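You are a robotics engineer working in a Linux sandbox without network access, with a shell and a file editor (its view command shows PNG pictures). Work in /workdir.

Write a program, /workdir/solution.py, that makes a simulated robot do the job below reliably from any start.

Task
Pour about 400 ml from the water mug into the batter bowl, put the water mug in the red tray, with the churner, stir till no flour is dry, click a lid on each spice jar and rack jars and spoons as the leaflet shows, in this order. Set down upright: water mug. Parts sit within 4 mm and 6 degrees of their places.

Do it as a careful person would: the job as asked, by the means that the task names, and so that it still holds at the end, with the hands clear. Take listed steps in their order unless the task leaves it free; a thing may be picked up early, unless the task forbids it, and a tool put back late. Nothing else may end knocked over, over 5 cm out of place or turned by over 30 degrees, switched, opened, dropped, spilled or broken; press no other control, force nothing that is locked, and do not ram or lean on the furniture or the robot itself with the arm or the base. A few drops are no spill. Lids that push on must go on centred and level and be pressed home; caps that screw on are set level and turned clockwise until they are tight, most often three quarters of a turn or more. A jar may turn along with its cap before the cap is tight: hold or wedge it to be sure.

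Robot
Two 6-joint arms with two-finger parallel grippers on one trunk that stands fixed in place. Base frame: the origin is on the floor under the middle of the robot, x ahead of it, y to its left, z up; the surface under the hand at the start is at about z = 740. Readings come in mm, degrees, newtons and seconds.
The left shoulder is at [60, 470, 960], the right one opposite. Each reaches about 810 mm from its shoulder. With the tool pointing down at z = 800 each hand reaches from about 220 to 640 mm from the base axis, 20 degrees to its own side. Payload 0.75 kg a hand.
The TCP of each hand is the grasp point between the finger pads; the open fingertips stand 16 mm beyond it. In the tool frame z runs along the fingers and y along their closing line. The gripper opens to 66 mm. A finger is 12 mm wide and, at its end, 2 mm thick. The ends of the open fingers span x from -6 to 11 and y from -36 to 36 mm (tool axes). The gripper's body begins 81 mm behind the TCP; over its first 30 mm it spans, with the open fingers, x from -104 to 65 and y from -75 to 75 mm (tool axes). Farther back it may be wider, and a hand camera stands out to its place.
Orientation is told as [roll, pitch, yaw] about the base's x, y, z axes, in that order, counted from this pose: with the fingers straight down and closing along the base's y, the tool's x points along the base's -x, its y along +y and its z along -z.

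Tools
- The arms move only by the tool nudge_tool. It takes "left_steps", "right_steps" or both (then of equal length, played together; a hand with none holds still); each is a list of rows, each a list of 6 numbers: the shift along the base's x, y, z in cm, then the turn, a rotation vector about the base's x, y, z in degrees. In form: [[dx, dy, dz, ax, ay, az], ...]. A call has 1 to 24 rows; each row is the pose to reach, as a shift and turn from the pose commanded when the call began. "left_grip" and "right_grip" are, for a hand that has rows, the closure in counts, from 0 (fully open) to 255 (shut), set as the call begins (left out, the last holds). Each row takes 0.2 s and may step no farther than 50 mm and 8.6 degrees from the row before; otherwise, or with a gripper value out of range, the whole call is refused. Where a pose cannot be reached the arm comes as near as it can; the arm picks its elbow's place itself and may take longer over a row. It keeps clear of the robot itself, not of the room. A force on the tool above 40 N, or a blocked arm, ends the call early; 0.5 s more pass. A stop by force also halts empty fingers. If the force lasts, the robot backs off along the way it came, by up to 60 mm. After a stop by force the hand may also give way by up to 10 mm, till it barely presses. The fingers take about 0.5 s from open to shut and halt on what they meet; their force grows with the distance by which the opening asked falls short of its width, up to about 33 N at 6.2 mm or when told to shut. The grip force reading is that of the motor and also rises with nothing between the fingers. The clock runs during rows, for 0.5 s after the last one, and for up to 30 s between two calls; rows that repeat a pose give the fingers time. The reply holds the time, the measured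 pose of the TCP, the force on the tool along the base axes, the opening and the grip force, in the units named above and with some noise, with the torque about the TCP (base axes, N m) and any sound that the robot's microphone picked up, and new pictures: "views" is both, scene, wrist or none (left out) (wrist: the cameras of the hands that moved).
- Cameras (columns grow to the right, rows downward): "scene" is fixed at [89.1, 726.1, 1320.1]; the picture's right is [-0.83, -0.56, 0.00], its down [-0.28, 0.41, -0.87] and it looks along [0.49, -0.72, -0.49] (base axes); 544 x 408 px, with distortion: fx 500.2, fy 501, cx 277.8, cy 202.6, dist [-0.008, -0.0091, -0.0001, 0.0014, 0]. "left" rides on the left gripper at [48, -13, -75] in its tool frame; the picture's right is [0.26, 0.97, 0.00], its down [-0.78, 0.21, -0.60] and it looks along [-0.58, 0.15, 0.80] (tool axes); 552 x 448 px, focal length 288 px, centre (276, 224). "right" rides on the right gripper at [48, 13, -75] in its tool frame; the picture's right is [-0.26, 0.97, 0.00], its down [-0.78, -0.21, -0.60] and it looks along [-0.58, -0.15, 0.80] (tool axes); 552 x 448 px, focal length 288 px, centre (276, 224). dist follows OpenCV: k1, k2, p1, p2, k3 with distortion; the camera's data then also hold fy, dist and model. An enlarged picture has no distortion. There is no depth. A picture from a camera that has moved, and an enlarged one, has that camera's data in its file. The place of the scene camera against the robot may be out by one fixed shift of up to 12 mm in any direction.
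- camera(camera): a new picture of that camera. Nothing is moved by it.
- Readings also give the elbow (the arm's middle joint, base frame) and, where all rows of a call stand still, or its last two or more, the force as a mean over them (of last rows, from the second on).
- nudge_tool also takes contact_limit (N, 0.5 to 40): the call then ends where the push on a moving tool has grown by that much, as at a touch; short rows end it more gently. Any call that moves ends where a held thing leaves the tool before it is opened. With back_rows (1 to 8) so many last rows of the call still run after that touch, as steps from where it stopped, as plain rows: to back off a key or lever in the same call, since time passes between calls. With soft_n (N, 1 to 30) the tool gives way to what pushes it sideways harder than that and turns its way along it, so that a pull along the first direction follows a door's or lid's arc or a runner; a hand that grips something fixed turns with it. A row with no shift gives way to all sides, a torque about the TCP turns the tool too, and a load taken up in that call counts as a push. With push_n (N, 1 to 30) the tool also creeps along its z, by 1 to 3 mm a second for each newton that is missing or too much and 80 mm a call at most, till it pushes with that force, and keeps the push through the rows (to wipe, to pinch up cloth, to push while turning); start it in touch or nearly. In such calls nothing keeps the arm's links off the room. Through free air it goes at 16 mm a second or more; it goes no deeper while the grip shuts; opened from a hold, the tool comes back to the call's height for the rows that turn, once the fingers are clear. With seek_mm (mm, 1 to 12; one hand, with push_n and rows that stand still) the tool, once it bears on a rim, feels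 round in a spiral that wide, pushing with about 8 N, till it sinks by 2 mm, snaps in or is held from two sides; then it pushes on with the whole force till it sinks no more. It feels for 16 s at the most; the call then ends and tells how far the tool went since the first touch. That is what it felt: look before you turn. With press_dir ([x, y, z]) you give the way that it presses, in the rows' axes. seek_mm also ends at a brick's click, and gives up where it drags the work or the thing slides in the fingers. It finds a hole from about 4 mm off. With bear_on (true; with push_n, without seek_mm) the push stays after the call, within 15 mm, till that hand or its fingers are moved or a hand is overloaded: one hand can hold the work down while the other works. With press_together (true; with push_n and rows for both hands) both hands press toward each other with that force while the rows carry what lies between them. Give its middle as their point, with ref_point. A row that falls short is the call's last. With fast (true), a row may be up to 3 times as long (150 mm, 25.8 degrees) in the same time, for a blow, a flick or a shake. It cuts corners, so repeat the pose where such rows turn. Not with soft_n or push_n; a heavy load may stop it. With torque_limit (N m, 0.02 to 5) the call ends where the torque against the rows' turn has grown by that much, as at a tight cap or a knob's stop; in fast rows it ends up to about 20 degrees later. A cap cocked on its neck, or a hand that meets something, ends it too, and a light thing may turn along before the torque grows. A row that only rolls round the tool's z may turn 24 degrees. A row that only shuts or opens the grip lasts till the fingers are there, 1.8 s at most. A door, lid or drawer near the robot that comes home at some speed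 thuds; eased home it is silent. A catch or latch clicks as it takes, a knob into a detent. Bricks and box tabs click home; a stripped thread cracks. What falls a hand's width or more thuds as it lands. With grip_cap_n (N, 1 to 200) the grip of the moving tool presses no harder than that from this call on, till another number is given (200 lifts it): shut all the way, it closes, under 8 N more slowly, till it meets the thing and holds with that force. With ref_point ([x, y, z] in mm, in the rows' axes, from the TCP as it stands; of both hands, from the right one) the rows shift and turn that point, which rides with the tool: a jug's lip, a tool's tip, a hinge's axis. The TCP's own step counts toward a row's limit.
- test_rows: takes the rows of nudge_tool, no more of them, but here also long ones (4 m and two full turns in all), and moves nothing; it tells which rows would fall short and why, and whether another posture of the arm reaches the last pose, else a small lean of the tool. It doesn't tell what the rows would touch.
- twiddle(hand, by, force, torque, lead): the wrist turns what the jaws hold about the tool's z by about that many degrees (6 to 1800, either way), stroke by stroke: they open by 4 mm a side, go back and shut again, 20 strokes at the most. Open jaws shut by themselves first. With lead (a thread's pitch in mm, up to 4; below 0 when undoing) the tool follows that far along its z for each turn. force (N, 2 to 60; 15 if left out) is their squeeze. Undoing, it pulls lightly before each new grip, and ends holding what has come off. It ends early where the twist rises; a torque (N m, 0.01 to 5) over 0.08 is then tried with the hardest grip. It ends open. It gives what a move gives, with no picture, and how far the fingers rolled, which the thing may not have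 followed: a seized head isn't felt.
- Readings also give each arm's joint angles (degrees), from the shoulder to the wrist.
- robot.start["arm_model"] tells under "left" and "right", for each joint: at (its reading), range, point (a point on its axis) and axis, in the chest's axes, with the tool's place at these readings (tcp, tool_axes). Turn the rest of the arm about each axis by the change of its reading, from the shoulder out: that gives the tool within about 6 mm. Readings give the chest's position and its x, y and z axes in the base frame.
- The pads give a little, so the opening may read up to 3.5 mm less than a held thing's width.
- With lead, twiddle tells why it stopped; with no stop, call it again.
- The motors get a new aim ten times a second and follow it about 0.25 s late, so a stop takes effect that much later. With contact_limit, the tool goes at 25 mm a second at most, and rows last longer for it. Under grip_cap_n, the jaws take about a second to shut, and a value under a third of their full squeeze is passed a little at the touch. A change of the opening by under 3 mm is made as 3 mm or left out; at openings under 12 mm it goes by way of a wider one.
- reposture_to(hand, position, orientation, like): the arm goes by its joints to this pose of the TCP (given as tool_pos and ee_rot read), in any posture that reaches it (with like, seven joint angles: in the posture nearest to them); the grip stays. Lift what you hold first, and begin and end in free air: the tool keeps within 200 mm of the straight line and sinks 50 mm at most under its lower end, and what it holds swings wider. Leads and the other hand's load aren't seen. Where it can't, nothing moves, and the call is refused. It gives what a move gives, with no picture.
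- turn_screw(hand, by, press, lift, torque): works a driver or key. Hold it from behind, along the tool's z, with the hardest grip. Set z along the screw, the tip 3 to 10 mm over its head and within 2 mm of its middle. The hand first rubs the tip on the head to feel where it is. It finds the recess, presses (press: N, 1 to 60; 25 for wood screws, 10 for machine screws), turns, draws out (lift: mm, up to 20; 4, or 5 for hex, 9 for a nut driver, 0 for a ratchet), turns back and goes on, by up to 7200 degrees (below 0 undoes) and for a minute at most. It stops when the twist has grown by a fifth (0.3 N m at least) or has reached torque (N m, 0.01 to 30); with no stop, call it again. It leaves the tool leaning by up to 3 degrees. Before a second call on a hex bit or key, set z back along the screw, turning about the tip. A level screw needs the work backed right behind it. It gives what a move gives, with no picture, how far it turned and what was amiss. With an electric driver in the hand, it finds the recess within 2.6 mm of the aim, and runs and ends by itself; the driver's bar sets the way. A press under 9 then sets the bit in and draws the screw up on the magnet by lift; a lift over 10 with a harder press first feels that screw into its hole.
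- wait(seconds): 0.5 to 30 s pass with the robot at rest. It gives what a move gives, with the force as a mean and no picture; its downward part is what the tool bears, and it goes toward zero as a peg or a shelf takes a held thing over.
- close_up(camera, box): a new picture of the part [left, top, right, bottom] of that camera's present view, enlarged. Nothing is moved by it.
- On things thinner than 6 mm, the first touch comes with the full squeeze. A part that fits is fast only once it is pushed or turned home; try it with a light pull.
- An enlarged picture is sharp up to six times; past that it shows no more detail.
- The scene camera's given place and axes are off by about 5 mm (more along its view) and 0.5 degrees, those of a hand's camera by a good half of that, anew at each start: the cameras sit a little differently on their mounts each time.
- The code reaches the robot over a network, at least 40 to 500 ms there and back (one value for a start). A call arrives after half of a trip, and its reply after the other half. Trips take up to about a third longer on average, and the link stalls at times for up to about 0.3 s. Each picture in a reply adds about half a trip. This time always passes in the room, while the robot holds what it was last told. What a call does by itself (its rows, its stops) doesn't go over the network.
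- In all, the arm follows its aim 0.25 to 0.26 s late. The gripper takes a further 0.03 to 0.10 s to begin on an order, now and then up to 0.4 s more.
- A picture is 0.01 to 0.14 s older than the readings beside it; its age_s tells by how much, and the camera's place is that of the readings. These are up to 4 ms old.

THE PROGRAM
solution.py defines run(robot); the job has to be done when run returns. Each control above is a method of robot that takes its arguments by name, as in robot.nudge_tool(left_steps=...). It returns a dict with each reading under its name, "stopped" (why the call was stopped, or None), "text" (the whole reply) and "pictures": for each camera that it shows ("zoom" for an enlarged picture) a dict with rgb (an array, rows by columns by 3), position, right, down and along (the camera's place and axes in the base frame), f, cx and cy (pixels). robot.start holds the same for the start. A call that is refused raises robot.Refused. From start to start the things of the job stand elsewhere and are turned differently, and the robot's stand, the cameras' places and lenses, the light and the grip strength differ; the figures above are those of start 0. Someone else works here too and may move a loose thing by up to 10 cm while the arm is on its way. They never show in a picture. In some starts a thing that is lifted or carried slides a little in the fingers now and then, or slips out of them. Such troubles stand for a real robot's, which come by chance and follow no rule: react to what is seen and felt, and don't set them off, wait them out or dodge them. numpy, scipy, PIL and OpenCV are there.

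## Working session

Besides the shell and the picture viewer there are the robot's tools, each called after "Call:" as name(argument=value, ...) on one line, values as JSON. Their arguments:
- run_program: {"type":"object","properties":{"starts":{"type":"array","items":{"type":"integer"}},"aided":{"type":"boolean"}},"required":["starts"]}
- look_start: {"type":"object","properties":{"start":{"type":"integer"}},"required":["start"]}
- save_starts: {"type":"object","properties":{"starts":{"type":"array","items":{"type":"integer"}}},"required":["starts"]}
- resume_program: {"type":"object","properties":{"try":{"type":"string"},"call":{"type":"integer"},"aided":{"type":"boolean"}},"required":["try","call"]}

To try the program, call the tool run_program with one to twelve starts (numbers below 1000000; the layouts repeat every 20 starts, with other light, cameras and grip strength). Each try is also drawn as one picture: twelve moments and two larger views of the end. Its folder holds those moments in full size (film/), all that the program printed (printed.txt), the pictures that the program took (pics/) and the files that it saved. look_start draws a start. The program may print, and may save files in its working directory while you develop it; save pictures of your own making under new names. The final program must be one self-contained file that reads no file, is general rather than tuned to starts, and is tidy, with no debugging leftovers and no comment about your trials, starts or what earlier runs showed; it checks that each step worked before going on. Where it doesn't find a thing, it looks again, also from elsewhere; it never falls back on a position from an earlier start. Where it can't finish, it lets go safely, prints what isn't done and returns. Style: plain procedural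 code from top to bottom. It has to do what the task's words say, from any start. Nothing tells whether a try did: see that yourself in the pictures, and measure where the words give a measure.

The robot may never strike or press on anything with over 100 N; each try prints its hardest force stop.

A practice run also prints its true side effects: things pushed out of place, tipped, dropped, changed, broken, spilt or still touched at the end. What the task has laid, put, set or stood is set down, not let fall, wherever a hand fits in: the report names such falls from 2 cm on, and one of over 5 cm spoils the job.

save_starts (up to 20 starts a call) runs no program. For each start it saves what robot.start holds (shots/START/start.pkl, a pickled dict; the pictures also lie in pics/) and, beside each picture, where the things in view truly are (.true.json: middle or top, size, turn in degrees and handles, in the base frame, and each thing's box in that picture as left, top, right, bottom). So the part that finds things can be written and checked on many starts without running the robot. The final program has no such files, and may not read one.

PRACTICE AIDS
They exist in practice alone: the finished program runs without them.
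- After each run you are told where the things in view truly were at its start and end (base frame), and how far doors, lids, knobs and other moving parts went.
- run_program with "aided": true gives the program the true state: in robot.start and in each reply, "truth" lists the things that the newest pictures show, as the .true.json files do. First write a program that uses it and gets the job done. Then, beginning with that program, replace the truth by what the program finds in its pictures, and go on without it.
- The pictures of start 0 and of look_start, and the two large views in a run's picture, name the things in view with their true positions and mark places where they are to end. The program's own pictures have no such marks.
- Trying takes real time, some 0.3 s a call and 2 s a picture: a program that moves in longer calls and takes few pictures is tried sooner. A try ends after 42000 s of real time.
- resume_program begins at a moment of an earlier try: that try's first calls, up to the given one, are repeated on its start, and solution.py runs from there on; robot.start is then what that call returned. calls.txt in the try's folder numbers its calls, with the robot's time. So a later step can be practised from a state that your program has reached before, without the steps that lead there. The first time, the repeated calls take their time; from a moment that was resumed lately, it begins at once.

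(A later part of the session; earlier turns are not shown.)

View /workdir/view/scene_0.png

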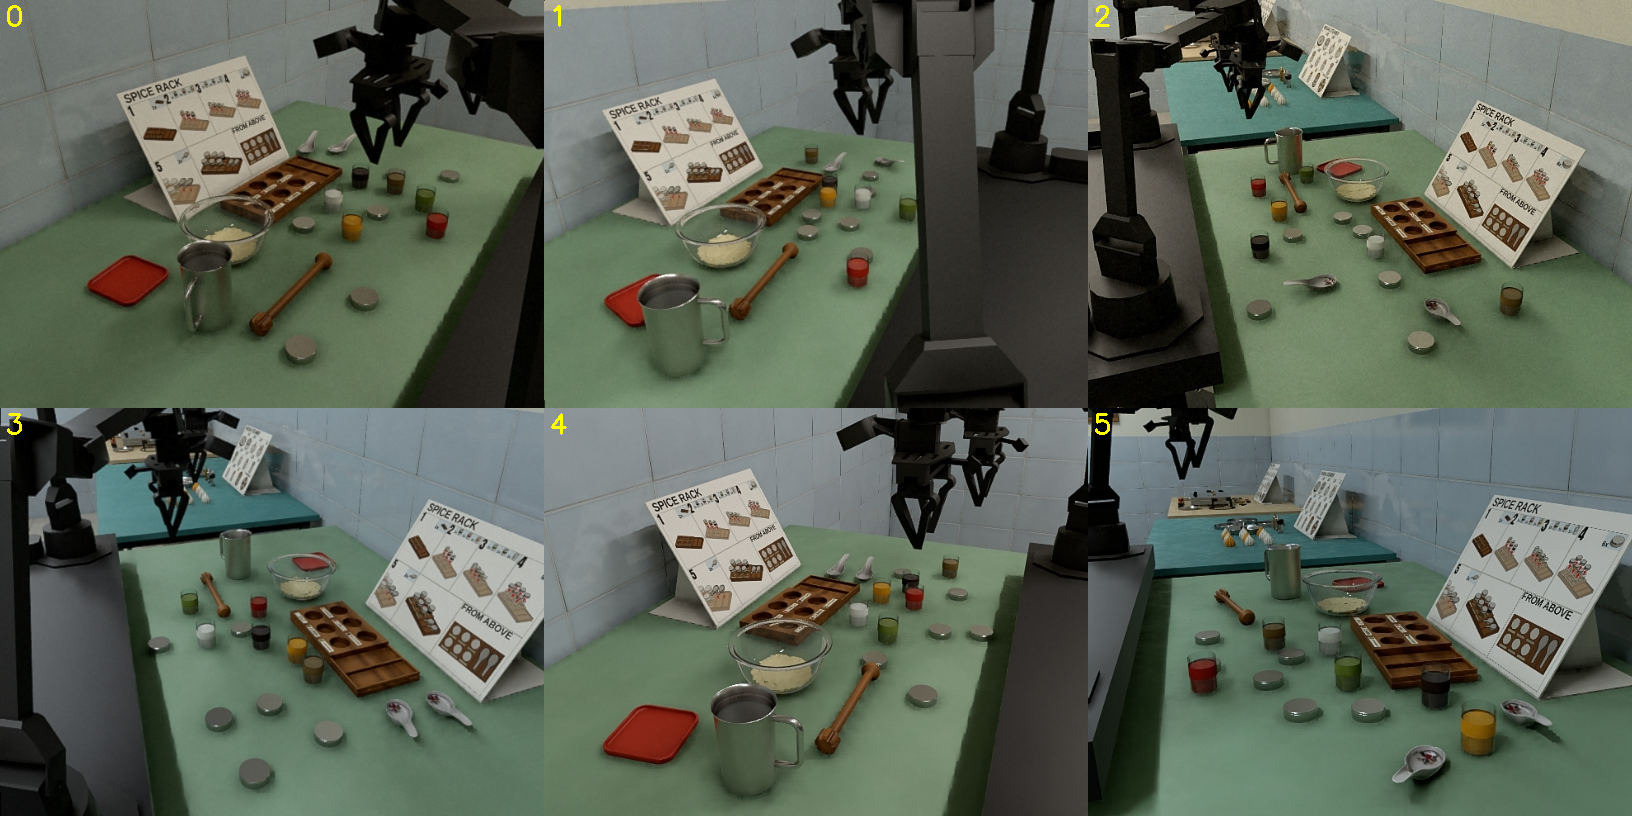

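View /workdir/view/scene_6.png

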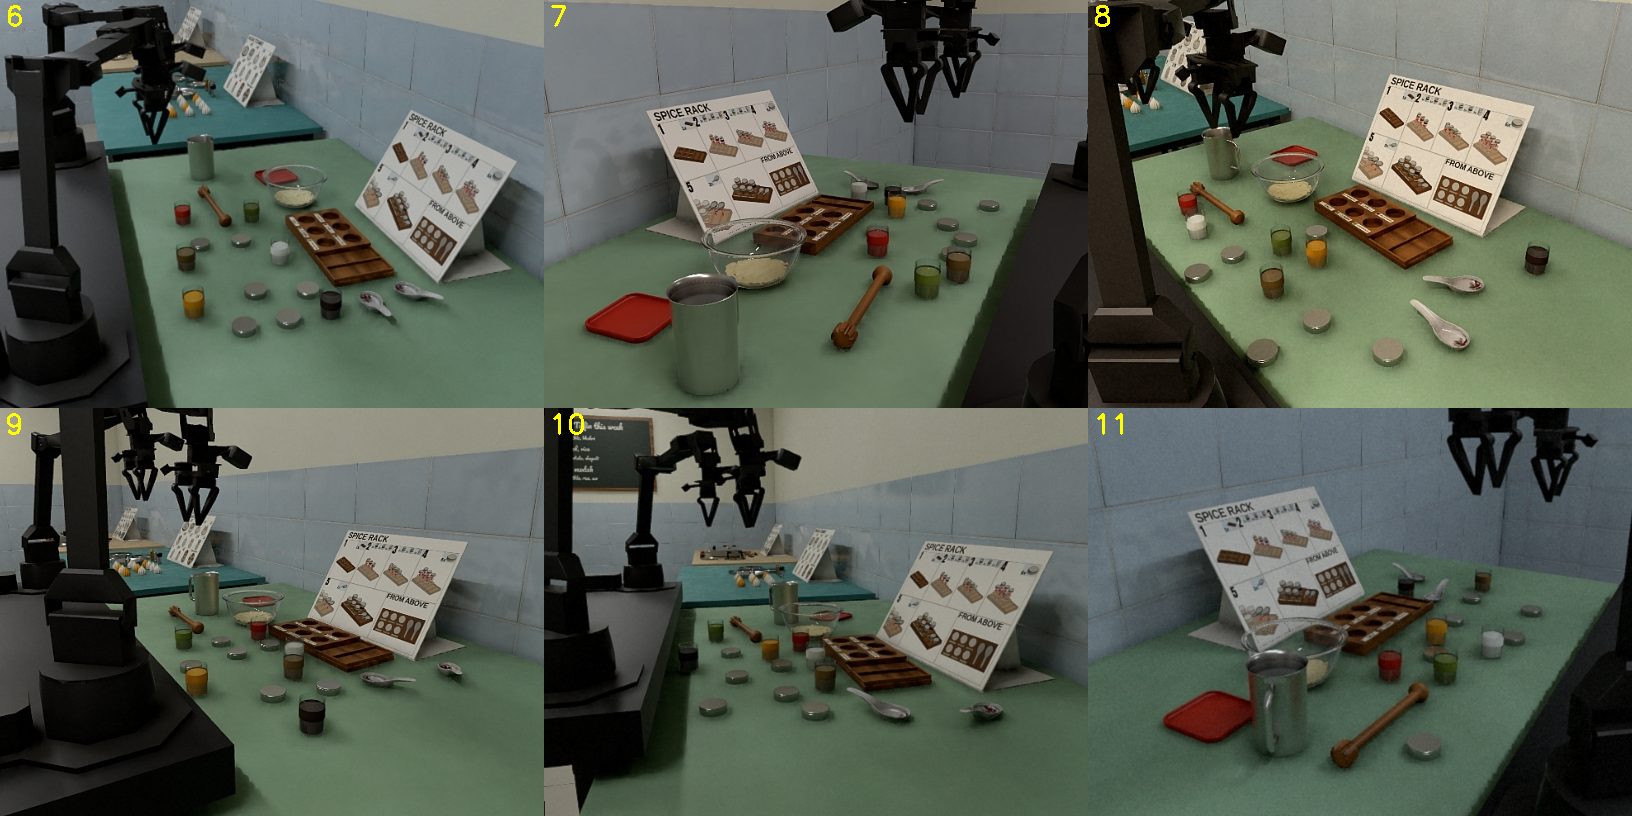

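View /workdir/view/scene_12.png

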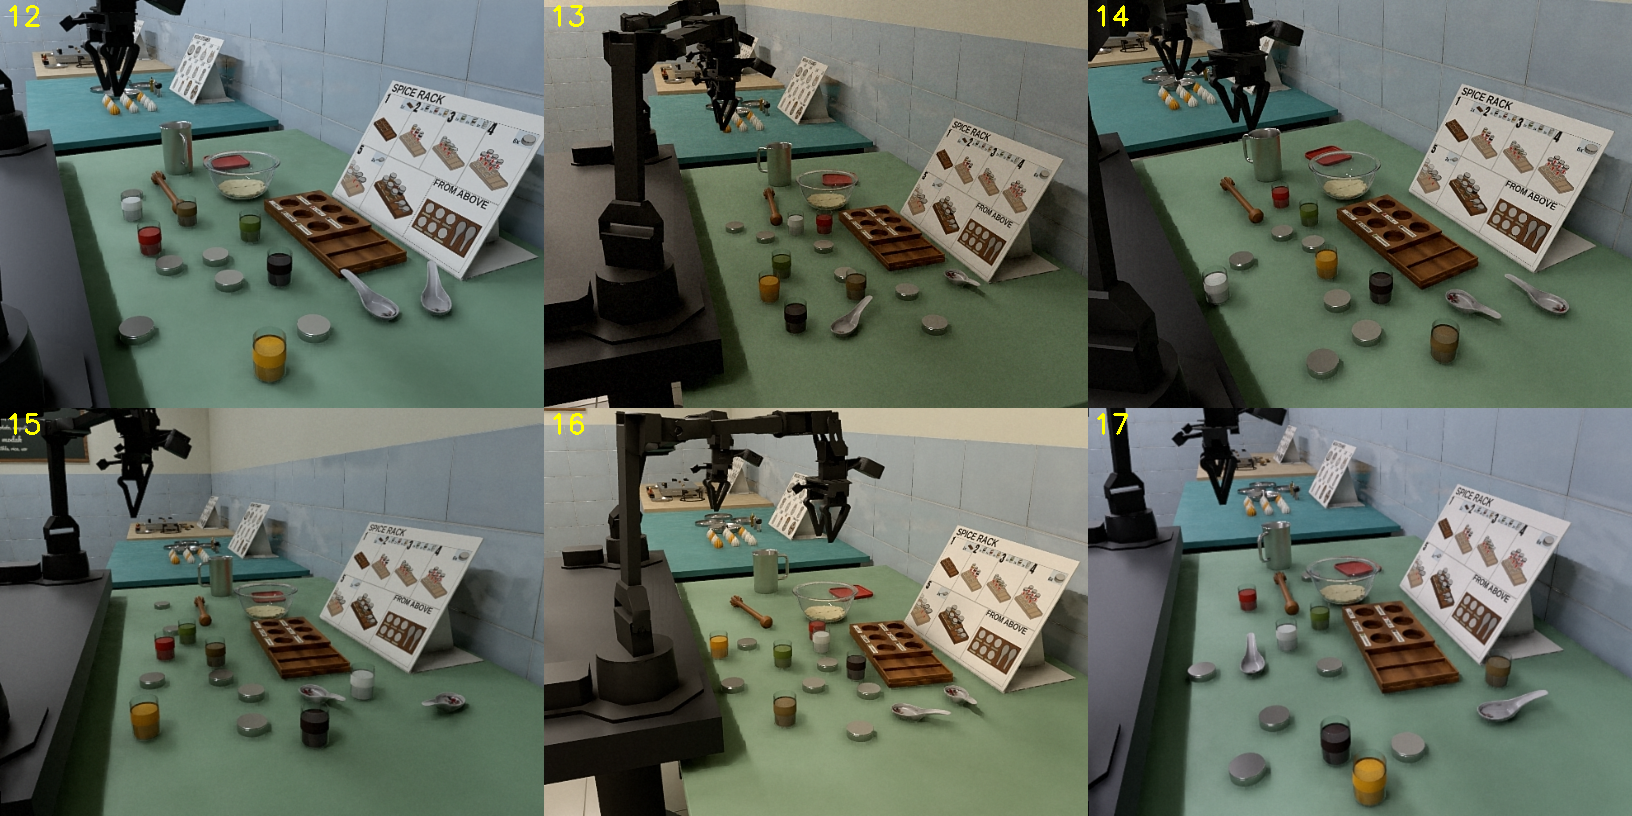

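View /workdir/view/right_0.png

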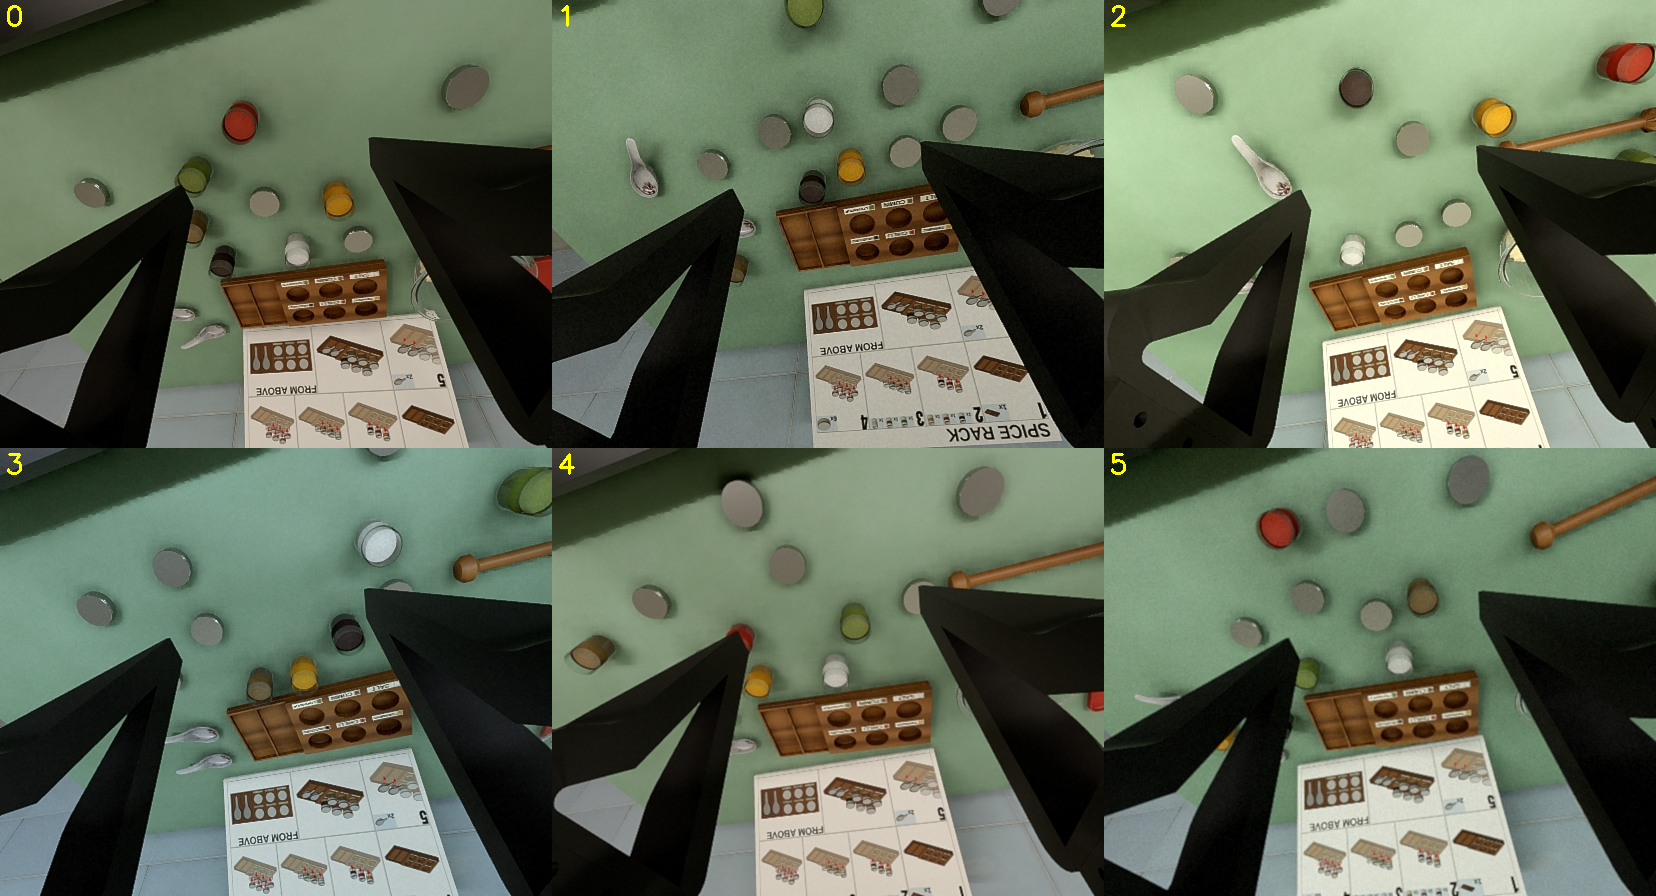

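```bash
cd /workdir; cat > solution.py <<'E'
import numpy as np, cv2
def run(robot):
    print(robot.start.keys())
    print(robot.start.get('truth'))
    print([m for m in dir(robot) if not m.startswith('_')])
    def z(cam,box,name):
        r=robot.close_up(camera=cam,box=box)
        p=r['pictures']['zoom']
        print(name,r['text'],{k:(v if k!='rgb' else v.shape) for k,v in p.items()})
        cv2.imwrite(name+'.png',p['rgb'][...,::-1])
    z('scene',[110,50,300,230],'leaf')
    z('right',[230,310,480,448],'leaf_r')
    z('right',[215,240,400,335],'rack_r')
    z('scene',[115,80,200,150],'leaf1')
    z('scene',[180,60,275,125],'leaf2')
    z('right',[240,320,330,400],'leaf3')
    z('right',[310,315,450,400],'leaf4')
    z('scene',[160,190,290,345],'mug')
E
```

```text
(no output)
```

Call:
run_program(starts=[0], aided=true)

```text
start 0: the program ran to its end; ended at 4 s after 8 calls; force stops 0; side effects: none; picture: runs/003_start0/film.png
truly, at the start (base frame, mm): water mug middle [539.0, 286.0, 805.0], turned 109.0 degrees; batter bowl middle [640.0, 100.0, 780.0], turned -92.0 degrees; mug tray top [734.0, 281.0, 745.0], turned -86.0 degrees; churner middle [455.0, 146.0, 756.0], turned -1.0 degrees; teak spice rack middle [688.0, -176.0, 754.0], turned -92.0 degrees; turmeric jar middle [459.0, -82.0, 769.0], turned -33.0 degrees; chilli jar middle [315.0, -185.0, 769.0], turned -129.0 degrees; mustard jar middle [545.0, -297.0, 769.0], turned -46.0 degrees; salt jar middle [547.0, -162.0, 769.0], turned -137.0 degrees; cumin jar middle [461.0, -318.0, 769.0], turned 82.0 degrees; coriander jar middle [373.0, -276.0, 769.0], turned 89.0 degrees; tasting spoon middle [772.0, -435.0, 758.0], turned -78.0 degrees; tasting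 spoon middle [684.0, -482.0, 758.0], turned -104.0 degrees; steel jar lid middle [376.0, 252.0, 747.0], turned 15.0 degrees; steel jar lid middle [561.0, -58.0, 747.0], turned -102.0 degrees; steel jar lid middle [347.0, 90.0, 747.0], turned 167.0 degrees
truly, at the end (base frame, mm): water mug middle [539.0, 286.0, 805.0], turned 109.0 degrees; batter bowl middle [640.0, 100.0, 780.0], turned -92.0 degrees; mug tray top [734.0, 281.0, 745.0], turned -86.0 degrees; churner middle [455.0, 146.0, 756.0], turned -1.0 degrees; teak spice rack middle [688.0, -176.0, 754.0], turned -92.0 degrees; turmeric jar middle [459.0, -82.0, 769.0], turned -33.0 degrees; chilli jar middle [315.0, -185.0, 769.0], turned -129.0 degrees; mustard jar middle [545.0, -297.0, 769.0], turned -46.0 degrees; salt jar middle [547.0, -162.0, 769.0], turned -137.0 degrees; cumin jar middle [461.0, -318.0, 769.0], turned 82.0 degrees; coriander jar middle [373.0, -276.0, 769.0], turned 89.0 degrees; tasting spoon middle [772.0, -435.0, 758.0], turned -78.0 degrees; tasting spoon middle [684.0, -482.0, 758.0], turned -104.0 degrees; steel jar lid middle [376.0, 252.0, 747.0], turned 15.0 degrees; steel jar lid middle [561.0, -58.0, 747.0], turned -102.0 degrees; steel jar lid middle [347.0, 90.0, 747.0], turned 167.0 degrees
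.0, 755.0]}]
['Refused', 'start']
leaf 2.27 times; it has an f, cx and cy of its own {'position': array([  89.1,  726.1, 1320.1]), 'right': array([-0.8262, -0.5634,  0.    ]), 'down': array([-0.2782,  0.408 , -0.8696]), 'along': array([ 0.4899, -0.7184, -0.4938]), 'f': 1136.8, 'cx': 438.1, 'cy': 347.2, 'age_s': 0.095, 'rgb': (410, 544, 3)}
leaf_r 2.21 times; it has an f, cx and cy of its own {'position': array([ 218.5,  -98.4, 1140.1]), 'right': array([ 0.254 ,  0.9671, -0.0126]), 'down': array([ 0.7801, -0.1972,  0.5938]), 'along': array([ 0.5717, -0.1605, -0.8046]), 'f': 637.0, 'cx': 101.6, 'cy': -46.6, 'age_s': 0.105, 'rgb': (448, 552, 3)}
rack_r 2.98 times; it has an f, cx and cy of its own {'position': array([ 218.5,  -98.4, 1140.1]), 'right': array([ 0.254 ,  0.9671, -0.0126]), 'down': array([ 0.7801, -0.1972,  0.5937]), 'along': array([ 0.5717, -0.1605, -0.8046]), 'f': 860.8, 'cx': 182.0, 'cy': 34.5, 'age_s': 0.1, 'rgb': (448, 552, 3)}
leaf1 5.84 times; it has an f, cx and cy of its own {'position': array([  89.1,  726.1, 1320.1]), 'right': array([-0.8262, -0.5634,  0.    ]), 'down': array([-0.2782,  0.408 , -0.8696]), 'along': array([ 0.4899, -0.7184, -0.4938]), 'f': 2923.0, 'cx': 976.5, 'cy': 716.9, 'age_s': 0.09, 'rgb': (410, 544, 3)}
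leaf2 5.71 times; it has an f, cx and cy of its own {'position': array([  89.1,  726.1, 1320.1]), 'right': array([-0.8262, -0.5634,  0.    ]), 'down': array([-0.2782,  0.408 , -0.8696]), 'along': array([ 0.4899, -0.7184, -0.4938]), 'f': 2856.0, 'cx': 559.9, 'cy': 833.1, 'age_s': 0.085, 'rgb': (410, 544, 3)}
leaf3 5.60 times; it has an f, cx and cy of its own {'position': array([ 218.5,  -98.4, 1140.1]), 'right': array([ 0.254 ,  0.9671, -0.0126]), 'down': array([ 0.7801, -0.1972,  0.5937]), 'along': array([ 0.5717, -0.1605, -0.8046]), 'f': 1615.5, 'cx': 225.6, 'cy': -537.6, 'age_s': 0.095, 'rgb': (448, 552, 3)}
leaf4 3.94 times; it has an f, cx and cy of its own {'position': array([ 218.5,  -98.4, 1140.1]), 'right': array([ 0.254 ,  0.9671, -0.0126]), 'down': array([ 0.7801, -0.1972,  0.5937]), 'along': array([ 0.5717, -0.1605, -0.8046]), 'f': 1137.4, 'cx': -134.1, 'cy': -302.4, 'age_s': 0.113, 'rgb': (448, 552, 3)}
mug 2.64 times; it has an f, cx and cy of its own {'position': array([  89.1,  726.1, 1320.1]), 'right': array([-0.8262, -0.5634,  0.    ]), 'down': array([-0.2782,  0.408 , -0.8696]), 'along': array([ 0.4899, -0.7184, -0.4938]), 'f': 1320.7, 'cx': 411.7, 'cy': 33.3, 'age_s': 0.09, 'rgb': (410, 544, 3)}
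```

```bash
cd /workdir; ls -R runs/003_start0; cat runs/003_start0/calls.txt; head -c 600 runs/003_start0/printed.txt; python3 - <<'E'
import cv2,numpy as np
d='runs/003_start0/'
def L(n,rot=False):
    im=cv2.imread(d+n+'.png')
    if rot: im=im[::-1,::-1]
    o=np.zeros((448,552,3),np.uint8); o[:im.shape[0],:im.shape[1]]=im; return o
cv2.imwrite('view/a.png',np.vstack([np.hstack([L('leaf'),L('leaf_r',1),L('rack_r',1)]),np.hstack([L('leaf1'),L('leaf2'),L('mug')]),np.hstack([L('leaf3',1),L('leaf4',1),L('mug')*0])]))
E
```

```text
runs/003_start0:
calls.txt
film
film.png
leaf.png
leaf1.png
leaf2.png
leaf3.png
leaf4.png
leaf_r.png
mug.png
pics
printed.txt
rack_r.png
solution.py

runs/003_start0/film:
00_0s.png
01_0s.png
02_0s.png
03_0s.png
04_0s.png
05_0s.png
06_4s.png
07_4s.png
08_4s.png
09_4s.png
10_4s.png
11_4s.png

runs/003_start0/pics:
000_left.json
000_left.png
000_right.json
000_right.png
000_scene.json
000_scene.png
001_zoom.json
001_zoom.png
002_zoom.json
002_zoom.png
003_zoom.json
003_zoom.png
004_zoom.json
004_zoom.png
005_zoom.json
005_zoom.png
006_zoom.json
006_zoom.png
007_zoom.json
007_zoom.png
008_zoom.json
008_zoom.png
1 0.2 s close_up
2 0.6 s close_up
3 1.1 s close_up
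4 1.5 s close_up
5 1.9 s close_up
6 2.3 s close_up
7 2.8 s close_up
8 3.2 s close_up
dict_keys(['stopped', 'text', 't', 'left_tool_pos', 'left_ee_rot', 'left_wrist_force', 'left_torque', 'left_finger_gap', 'left_gripper_force', 'left_joint angles', 'left_elbow', 'right_tool_pos', 'right_ee_rot', 'right_wrist_force', 'right_torque', 'right_finger_gap', 'right_gripper_force', 'right_joint angles', 'right_elbow', 'chest position', 'chest axes', 'truth', 'pictures', 'arm_model'])
[{'name': 'water mug', 'centre': [539.0, 286.0, 805.0], 'size': [125.0, 84.0, 129.0], 'yaw': 109.0, 'tilt': 0, 'foot_top_z': [740.0, 869.0], 'handles': [[521.0, 339.0, 815.0]]}, {'name': 'batter bowl', 'c
```

View /workdir/view/a.png

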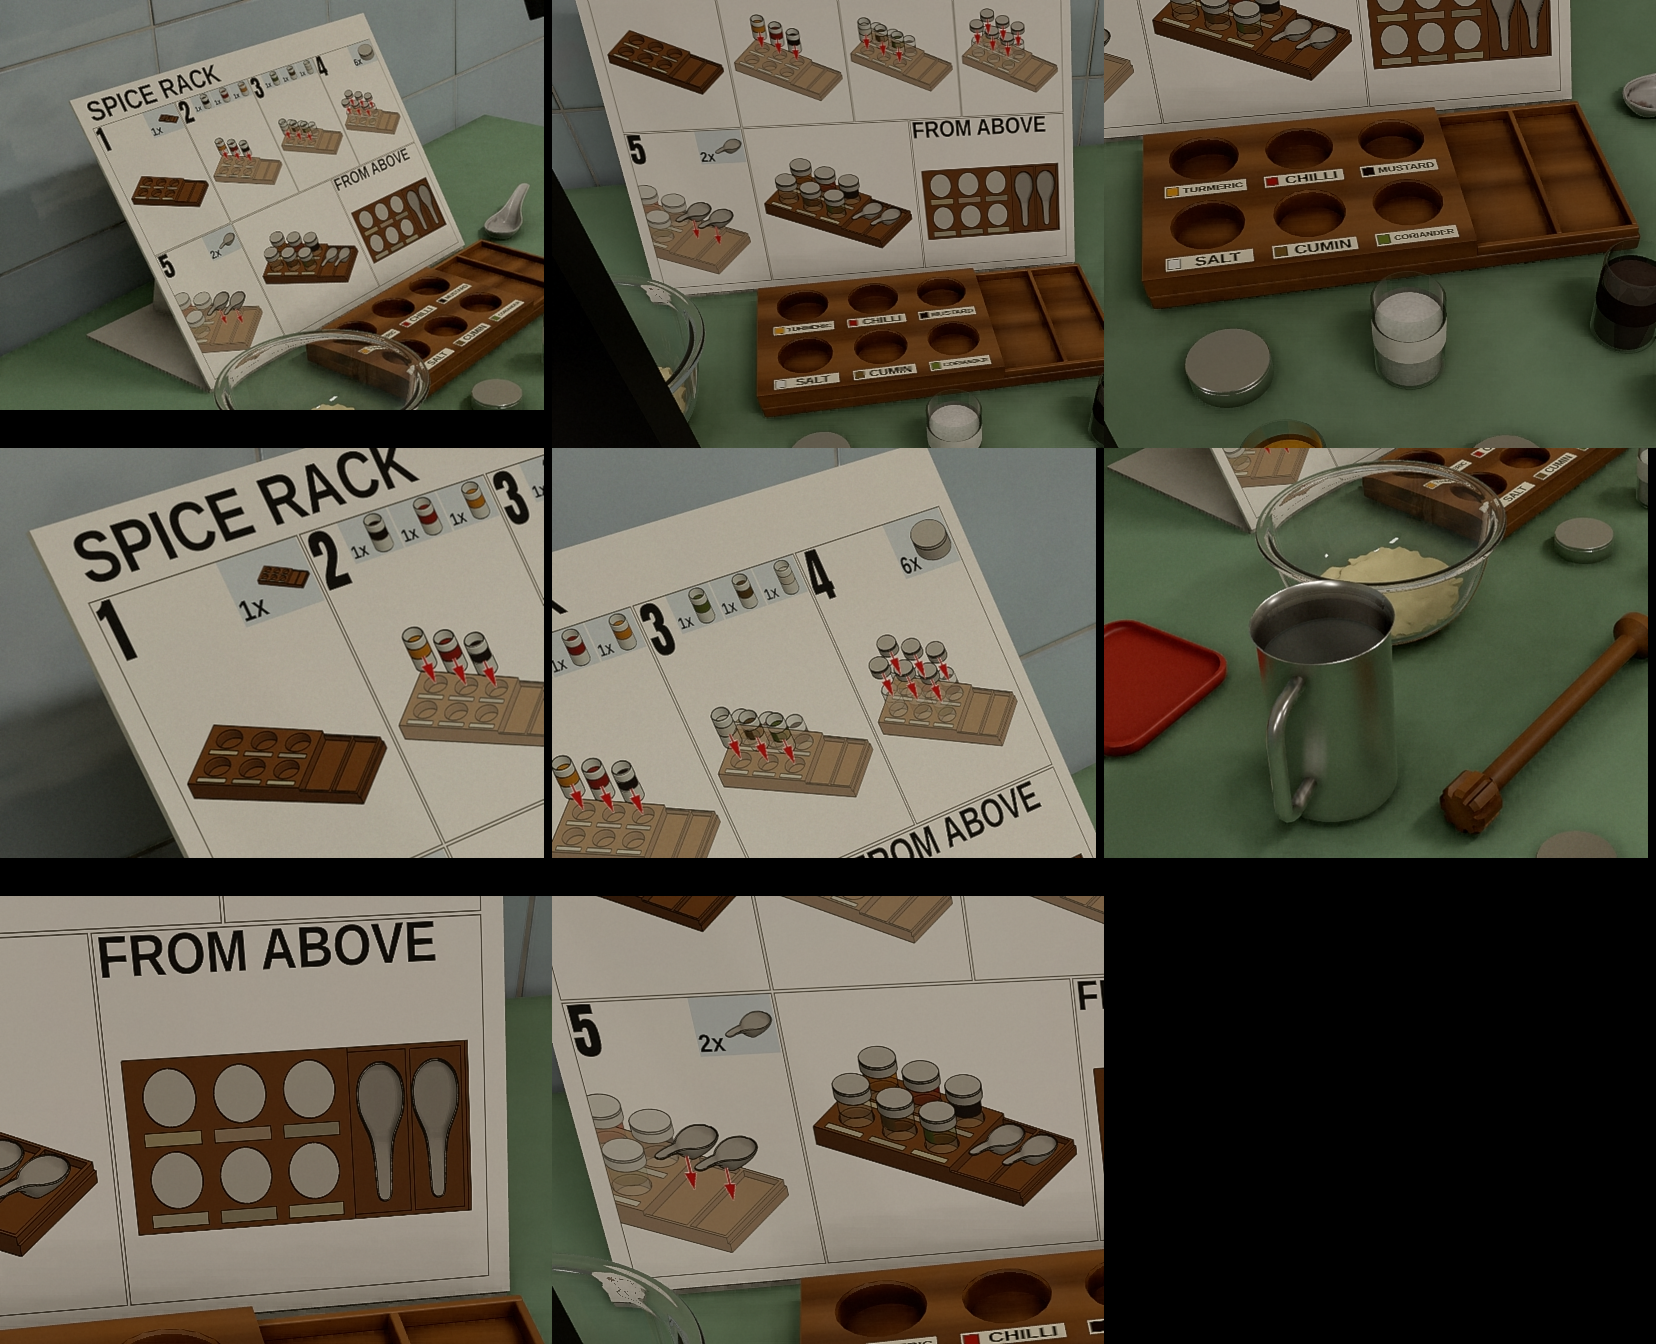

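```bash
cd /workdir
mkdir -p exp; cat > exp/lib0.py <<'E'
import numpy as np, cv2, pickle, time
from scipy.spatial.transform import Rotation as Rot
R0=np.diag([-1.,1,-1])
def pose_of(r,h):
    return np.array(r[h+'_tool_pos'],float), Rot.from_euler('xyz',r[h+'_ee_rot'],degrees=True).as_matrix()@R0
def tool_R(az,tilt=0,roll=0):
    return Rot.from_euler('z',az,degrees=True).as_matrix()@Rot.from_euler('y',-tilt,degrees=True).as_matrix()@R0@Rot.from_euler('z',roll,degrees=True).as_matrix()
class B: pass
S=B()
def init(robot):
    S.robot=robot; S.r=robot.start; S.log=[]
def call(name,**k):
    r=getattr(S.robot,name)(**k)
    if 'left_tool_pos' in r: S.r=r
    S.log.append((name,k,{a:b for a,b in r.items()}))
    return r
def rel(h,d,rv=(0,0,0),step=40,astep=7,hold=0,**k):
    d=np.array(d,float); rv=np.array(rv,float)
    n=max(1,int(np.ceil(max(np.linalg.norm(d)/step,np.linalg.norm(rv)/astep))))
    parts=int(np.ceil(n/(24-hold))); n=int(np.ceil(n/parts))
    for j in range(parts):
        rows=[list(map(float,np.r_[d/10,rv]/parts*(i+1)/n)) for i in range(n)]
        rows+=[rows[-1]]*hold
        r=call('nudge_tool',**{h+'_steps':rows},**k)
        if r['stopped']: print('STOP',r['stopped']); break
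    return r
def goto(h,p,R,it=1,**k):
    for i in range(it):
        p0,Rm=pose_of(S.r,h)
        r=rel(h,np.array(p)-p0,Rot.from_matrix(R@Rm.T).as_rotvec(degrees=True),**k)
    return r
def pic(cam,box=None):
    if box is None: r=call('camera',camera=cam); p=r['pictures'][cam]
    else: r=call('close_up',camera=cam,box=[float(x) for x in box]); p=r['pictures']['zoom']
    return p
def proj(p,X):
    d=np.array(X,float)-p['position']
    z=d@p['along']
    return np.stack([p['cx']+p['f']*(d@p['right'])/z,p['cy']+p['f']*(d@p['down'])/z],-1)
def zoom_at(cam,ref,X,half):
    u=proj(ref,X); h=half*ref['f']/np.linalg.norm(np.array(X)-ref['position'])
    H,W=ref['rgb'].shape[:2]
    return pic(cam,[max(0,u[0]-h),max(0,u[1]-h*.8),min(W,u[0]+h),min(H,u[1]+h*.8)])
def save(name,p): cv2.imwrite(name+'.png',p['rgb'][...,::-1])
def dump(): pickle.dump((S.robot.start,S.log),open('log.pkl','wb'))
def show(h,tag=''):
    r=S.r; print(tag,'t',r['t'],r[h+'_tool_pos'],r[h+'_ee_rot'],'F',r[h+'_wrist_force'],'gap',r[h+'_finger_gap'],r[h+'_gripper_force'],'q',r[h+'_joint angles'])
E
cat > exp/e1.py <<'E'
def run(robot):
    init(robot); sc=robot.start['pictures']['scene']
    h='left'
    r=rel(h,[0,0,0]); print(r['text']); print(r.keys())
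    P=[400,250,950]
    for i,(az,tilt) in enumerate([(-56,0),(34,0),(-20,45)]):
        goto(h,P,tool_R(az,tilt)); show(h,'go'); goto(h,P,tool_R(az,tilt)); show(h,'go2')
        p,R=pose_of(S.r,h)
        save(f'g{i}',zoom_at('scene',sc,p-R[:,2]*70,130))
    rel(h,[0,0,0],left_grip=255,hold=3); show(h,'shut')
    save('g3',pic('left'))
    goto(h,P,tool_R(-56,0)); p,R=pose_of(S.r,h)
    save('g4',zoom_at('scene',sc,p-R[:,2]*30,60))
    goto(h,P,tool_R(34,0)); p,R=pose_of(S.r,h)
    save('g5',zoom_at('scene',sc,p-R[:,2]*30,60))
    for g in [0,50,100,150,200,230]:
        rel(h,[0,0,0],left_grip=g); print(g,S.r['left_finger_gap'],S.r['left_gripper_force'],S.r['t'])
    h='right'
    goto(h,[480,-250,900],tool_R(20,0)); show(h)
    for ax in range(3):
        for seq in ([1]*8+[-1]*12+[10,-10,10,-6]),:
            out=[]
            for s in seq:
                p0,_=pose_of(S.r,h); d=np.zeros(3); d[ax]=s
                rel(h,d); out.append((s,np.round(pose_of(S.r,h)[0]-p0,1).tolist()))
            print(ax,out)
    r=call('camera',camera='right'); print(r.keys(), r['text'])
    dump()
E
cat exp/lib0.py exp/e1.py > solution.py
```

```text
(no output)
```

Call:
run_program(starts=[0])

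```text
start 0: the program ran to its end; ended at 107 s after 96 calls; force stops 0; side effects: none; picture: runs/004_start0/film.png
truly, at the start (base frame, mm): water mug middle [539.0, 286.0, 805.0], turned 109.0 degrees; batter bowl middle [640.0, 100.0, 780.0], turned -92.0 degrees; mug tray top [734.0, 281.0, 745.0], turned -86.0 degrees; churner middle [455.0, 146.0, 756.0], turned -1.0 degrees; teak spice rack middle [688.0, -176.0, 754.0], turned -92.0 degrees; turmeric jar middle [459.0, -82.0, 769.0], turned -33.0 degrees; chilli jar middle [315.0, -185.0, 769.0], turned -129.0 degrees; mustard jar middle [545.0, -297.0, 769.0], turned -46.0 degrees; salt jar middle [547.0, -162.0, 769.0], turned -137.0 degrees; cumin jar middle [461.0, -318.0, 769.0], turned 82.0 degrees; coriander jar middle [373.0, -276.0, 769.0], turned 89.0 degrees; tasting spoon middle [772.0, -435.0, 758.0], turned -78.0 degrees; tasting spoon middle [684.0, -482.0, 758.0], turned -104.0 degrees; steel jar lid middle [376.0, 252.0, 747.0], turned 15.0 degrees; steel jar lid middle [561.0, -58.0, 747.0], turned -102.0 degrees; steel jar lid middle [347.0, 90.0, 747.0], turned 167.0 degrees
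truly, at the end (base frame, mm): water mug middle [539.0, 286.0, 805.0], turned 109.0 degrees; batter bowl middle [640.0, 100.0, 780.0], turned -92.0 degrees; mug tray top [734.0, 281.0, 745.0], turned -86.0 degrees; churner middle [455.0, 146.0, 756.0], turned -1.0 degrees; teak spice rack middle [688.0, -176.0, 754.0], turned -92.0 degrees; turmeric jar middle [459.0, -82.0, 769.0], turned -33.0 degrees; chilli jar middle [315.0, -185.0, 769.0], turned -129.0 degrees; mustard jar middle [545.0, -297.0, 769.0], turned -46.0 degrees; salt jar middle [547.0, -162.0, 769.0], turned -137.0 degrees; cumin jar middle [461.0, -318.0, 769.0], turned 82.0 degrees; coriander jar middle [373.0, -276.0, 769.0], turned 89.0 degrees; tasting spoon middle [772.0, -435.0, 758.0], turned -78.0 degrees; tasting spoon middle [684.0, -482.0, 758.0], turned -104.0 degrees; steel jar lid middle [376.0, 252.0, 747.0], turned 15.0 degrees; steel jar lid middle [561.0, -58.0, 747.0], turned -102.0 degrees; steel jar lid middle [347.0, 90.0, 747.0], turned 167.0 degrees
 F [-2.9, 2.4, -1.7] gap 66.1 0.0 q [33.3, 12.4, 0.0, 95.9, -0.3, 72.9, 67.2]
go t 12.4 [405.2, 248.2, 950.7] [-1.9, -43.9, -19.5] F [5.4, -3.5, -1.2] gap 66.1 0.0 q [38.0, -6.0, 0.0, 130.5, -41.2, 16.6, 53.4]
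go2 t 13.4 [401.5, 250.1, 950.0] [-0.5, -45.4, -20.1] F [5.1, -3.2, -2.3] gap 66.1 0.1 q [39.1, -6.6, 0.0, 132.2, -51.6, 16.6, 63.9]
shut t 15.8 [400.6, 250.4, 950.8] [-0.3, -45.6, -20.0] F [5.9, -3.0, -0.1] gap 0.0 25.9 q [39.4, -6.8, 0.0, 132.4, -52.5, 16.9, 65.0]
0 65.8 0.1 24.8
50 52.8 0.0 26.0
100 40.0 0.0 27.2
150 27.0 0.0 28.4
200 13.9 0.0 29.6
230 5.8 0.0 30.9
 t 33.2 [474.4, -254.7, 900.1] [0.7, 1.1, 19.8] F [-5.5, -3.0, -0.5] gap 66.1 0.1 q [27.1, 26.8, 0.0, 83.0, 0.9, 71.3, 6.9]
0 [(1, [2.0, 1.1, -0.5]), (1, [0.9, 0.5, 0.1]), (1, [1.5, 0.7, -0.1]), (1, [0.4, 0.2, -0.3]), (1, [1.6, 0.7, -0.2]), (1, [0.8, 0.8, 0.4]), (1, [0.9, 0.2, 0.8]), (1, [1.0, -0.7, -0.2]), (-1, [0.1, 0.0, 0.0]), (-1, [0.0, 0.0, 0.0]), (-1, [-0.4, -0.5, -1.2]), (-1, [-0.2, -0.1, -0.2]), (-1, [-0.2, -0.1, -0.2]), (-1, [-1.9, -0.6, -2.4]), (-1, [-1.0, 0.0, -0.5]), (-1, [-1.3, -0.2, -1.8]), (-1, [-1.7, -0.3, -2.0]), (-1, [-0.6, 0.2, -0.8]), (-1, [-0.7, -0.2, -0.5]), (-1, [-1.8, -0.4, 0.7]), (10, [7.9, 1.6, 8.7]), (-10, [-7.0, -1.7, -8.7]), (10, [7.3, 1.3, 8.7]), (-6, [-3.3, -0.7, -4.3])]
1 [(1, [-0.7, 0.9, -0.2]), (1, [-0.4, 0.7, 0.1]), (1, [-0.4, 1.2, 0.0]), (1, [-0.3, 0.7, 0.3]), (1, [0.0, 1.1, 0.3]), (1, [0.1, 0.1, 0.1]), (1, [0.3, 1.0, 1.0]), (1, [0.0, 2.2, 1.3]), (-1, [0.1, 0.2, 0.2]), (-1, [0.1, 0.0, 0.0]), (-1, [0.2, -0.4, 0.0]), (-1, [0.1, -0.4, 0.1]), (-1, [0.2, -1.8, -0.4]), (-1, [-0.7, -0.9, -1.3]), (-1, [0.0, -0.2, -0.1]), (-1, [0.7, -1.1, 0.2]), (-1, [-1.1, -1.2, -1.5]), (-1, [-0.4, -0.4, -0.9]), (-1, [0.1, -1.4, -0.8]), (-1, [0.0, -0.1, 0.1]), (10, [-0.4, 5.4, 2.7]), (-10, [0.5, -6.7, -3.3]), (10, [-1.6, 6.9, 1.2]), (-6, [1.5, -2.4, -0.1])]
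2 [(1, [0.1, -0.2, 0.1]), (1, [-0.4, -0.2, 0.2]), (1, [-0.2, -0.5, 0.5]), (1, [0.1, 0.0, 0.3]), (1, [-0.2, -0.6, 0.1]), (1, [0.2, 0.0, 0.3]), (1, [-0.4, -0.3, 0.3]), (1, [-0.3, -0.3, 0.3]), (-1, [-0.3, -0.3, 0.2]), (-1, [0.1, 0.1, 0.3]), (-1, [0.1, 0.0, 0.2]), (-1, [0.3, 0.1, 0.3]), (-1, [0.7, 0.6, 0.1]), (-1, [0.6, 0.1, 0.1]), (-1, [0.0, 0.0, 0.0]), (-1, [0.1, 0.1, 0.0]), (-1, [0.7, 0.4, -0.1]), (-1, [0.1, 0.1, -0.1]), (-1, [-0.2, -0.2, -1.2]), (-1, [0.0, 0.0, -0.1]), (10, [-2.3, -1.2, 0.2]), (-10, [2.4, 1.3, -0.7]), (10, [-2.9, -1.4, 0.3]), (-6, [2.2, 0.8, 0.3])]
dict_keys(['stopped', 'text', 'taken', 'pictures']) taken
```

```bash
cd /workdir; head -c 3000 runs/004_start0/printed.txt; cat > tools/mont.py <<'E'
import sys,cv2,numpy as np
# usage: mont.py out cols file[:r]...
out,cols=sys.argv[1],int(sys.argv[2]); ims=[]
gam=1.0; sc=1.0
for f in sys.argv[3:]:
    if f.startswith('g='): gam=float(f[2:]); continue
    if f.startswith('s='): sc=float(f[2:]); continue
    im=cv2.imread(f.split(':')[0])
    if f.endswith(':r'): im=im[::-1,::-1]
    im=(255*(im/255.)**gam).astype(np.uint8)
    if sc!=1: im=cv2.resize(im,None,fx=sc,fy=sc,interpolation=cv2.INTER_AREA)
    ims.append(im)
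H=max(i.shape[0] for i in ims); W=max(i.shape[1] for i in ims)
rows=(len(ims)+cols-1)//cols
o=np.zeros((rows*H,cols*W,3),np.uint8)
for k,i in enumerate(ims): o[k//cols*H:k//cols*H+i.shape[0],k%cols*W:k%cols*W+i.shape[1]]=i
cv2.imwrite(out,o)
E
python3 tools/mont.py view/a.png 3 g=0.5 runs/004_start0/g?.png
```

```text
t: 0.9
left_tool_pos: [319.0, 152.1, 1064.3]
left_ee_rot: [0.8, 0.5, -0.1]
left_wrist_force: [-0.6, 0.7, -0.3]
left_mean force: [-0.09, -0.31, -0.27]
left_torque: [-0.09, -0.09, -0.01]
left_finger_gap: 66.1
left_gripper_force: 0.0
left_joint angles: [50.9, 10.7, 0.0, 75.5, 0.0, 94.8, 50.7]
left_elbow: [132.0, 382.0, 1244.1]
right_tool_pos: [265.8, -112.4, 1065.0]
right_ee_rot: [-0.6, 0.4, 0.2]
right_wrist_force: [0.4, 1.3, 0.6]
right_mean force: [0.71, 1.21, 0.93]
right_torque: [-0.05, 0.06, 0.01]
right_finger_gap: 66.1
right_gripper_force: 0.1
right_joint angles: [60.0, 11.1, 0.0, 74.8, 0.1, 94.9, 59.8]
right_elbow: [118.1, -369.0, 1243.2]
left joints allow a turn about the tool's z of: [220.0, -120.0]
chest position: [-0.0, -0.1, 960.0]
chest axes: [[1.0, 0.0, 0.0], [0.0, 1.0, 0.0], [0.0, 0.0, 1.0]]
dict_keys(['stopped', 'text', 't', 'left_tool_pos', 'left_ee_rot', 'left_wrist_force', 'left_mean force', 'left_torque', 'left_finger_gap', 'left_gripper_force', 'left_joint angles', 'left_elbow', 'right_tool_pos', 'right_ee_rot', 'right_wrist_force', 'right_mean force', 'right_torque', 'right_finger_gap', 'right_gripper_force', 'right_joint angles', 'right_elbow', "left joints allow a turn about the tool's z of", 'chest position', 'chest axes', 'pictures'])
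go t 3.3 [399.5, 251.6, 956.2] [-0.8, -0.3, -55.8] F [1.5, -0.8, 2.2] gap 66.1 0.1 q [32.3, 11.2, 0.0, 95.6, 0.9, 73.3, -23.8]
go2 t 4.3 [400.3, 250.2, 949.5] [-0.7, 0.1, -56.0] F [1.0, 0.4, 2.3] gap 66.1 0.1 q [32.6, 12.0, 0.0, 95.8, 0.6, 72.6, -23.6]
go t 8.2 [397.2, 250.3, 946.1] [1.4, 0.0, 33.7] F [-3.9, 2.3, -1.8] gap 66.1 0.0 q [33.3, 12.4, 0.0, 96.0, -0.5, 73.0, 67.2]
go2 t 9.2 [397.6, 249.8, 946.3] [1.3, 0.1, 33.9] F [-2.9, 2.4, -1.7] gap 66.1 0.0 q [33.3, 12.4, 0.0, 95.9, -0.3, 72.9, 67.2]
go t 12.4 [405.2, 248.2, 950.7] [-1.9, -43.9, -19.5] F [5.4, -3.5, -1.2] gap 66.1 0.0 q [38.0, -6.0, 0.0, 130.5, -41.2, 16.6, 53.4]
go2 t 13.4 [401.5, 250.1, 950.0] [-0.5, -45.4, -20.1] F [5.1, -3.2, -2.3] gap 66.1 0.1 q [39.1, -6.6, 0.0, 132.2, -51.6, 16.6, 63.9]
shut t 15.8 [400.6, 250.4, 950.8] [-0.3, -45.6, -20.0] F [5.9, -3.0, -0.1] gap 0.0 25.9 q [39.4, -6.8, 0.0, 132.4, -52.5, 16.9, 65.0]
0 65.8 0.1 24.8
50 52.8 0.0 26.0
100 40.0 0.0 27.2
150 27.0 0.0 28.4
200 13.9 0.0 29.6
230 5.8 0.0 30.9
 t 33.2 [474.4, -254.7, 900.1] [0.7, 1.1, 19.8] F [-5.5, -3.0, -0.5] gap 66.1 0.1 q [27.1, 26.8, 0.0, 83.0, 0.9, 71.3, 6.9]
0 [(1, [2.0, 1.1, -0.5]), (1, [0.9, 0.5, 0.1]), (1, [1.5, 0.7, -0.1]), (1, [0.4, 0.2, -0.3]), (1, [1.6, 0.7, -0.2]), (1, [0.8, 0.8, 0.4]), (1, [0.9, 0.2, 0.8]), (1, [1.0, -0.7, -0.2]), (-1, [0.1, 0.0, 0.0]), (-1, [0.0, 0.0, 0.0]), (-1, [-0.4, -0.5, -1.2]), (-1, [-0.2, -0.1, -0.2]), (-1, [-0.2, -0.1, -0.2]), (-1, [-1.9, -0.6, -2.4]), (-1, [-1.0, 0.0, -0.5]), (-1, [-1.3, -0.2, -1.8]), (-1, [-1.7, -0.3, -2.0]), (-1, [-0.6, 0.2, -0.8]), (-1, [-0.7, -0.2, -0.5]), (-1, [-1.8, -0.4, 0.7]), (10, [7.9, 1.6, 8.7]), (-10, [-7.0, -1.7, -8.7]), (10, [7.3, 1.3, 8.7]), (-6, [-3.3, -0.7, -4.3])]
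1 [(1,
```

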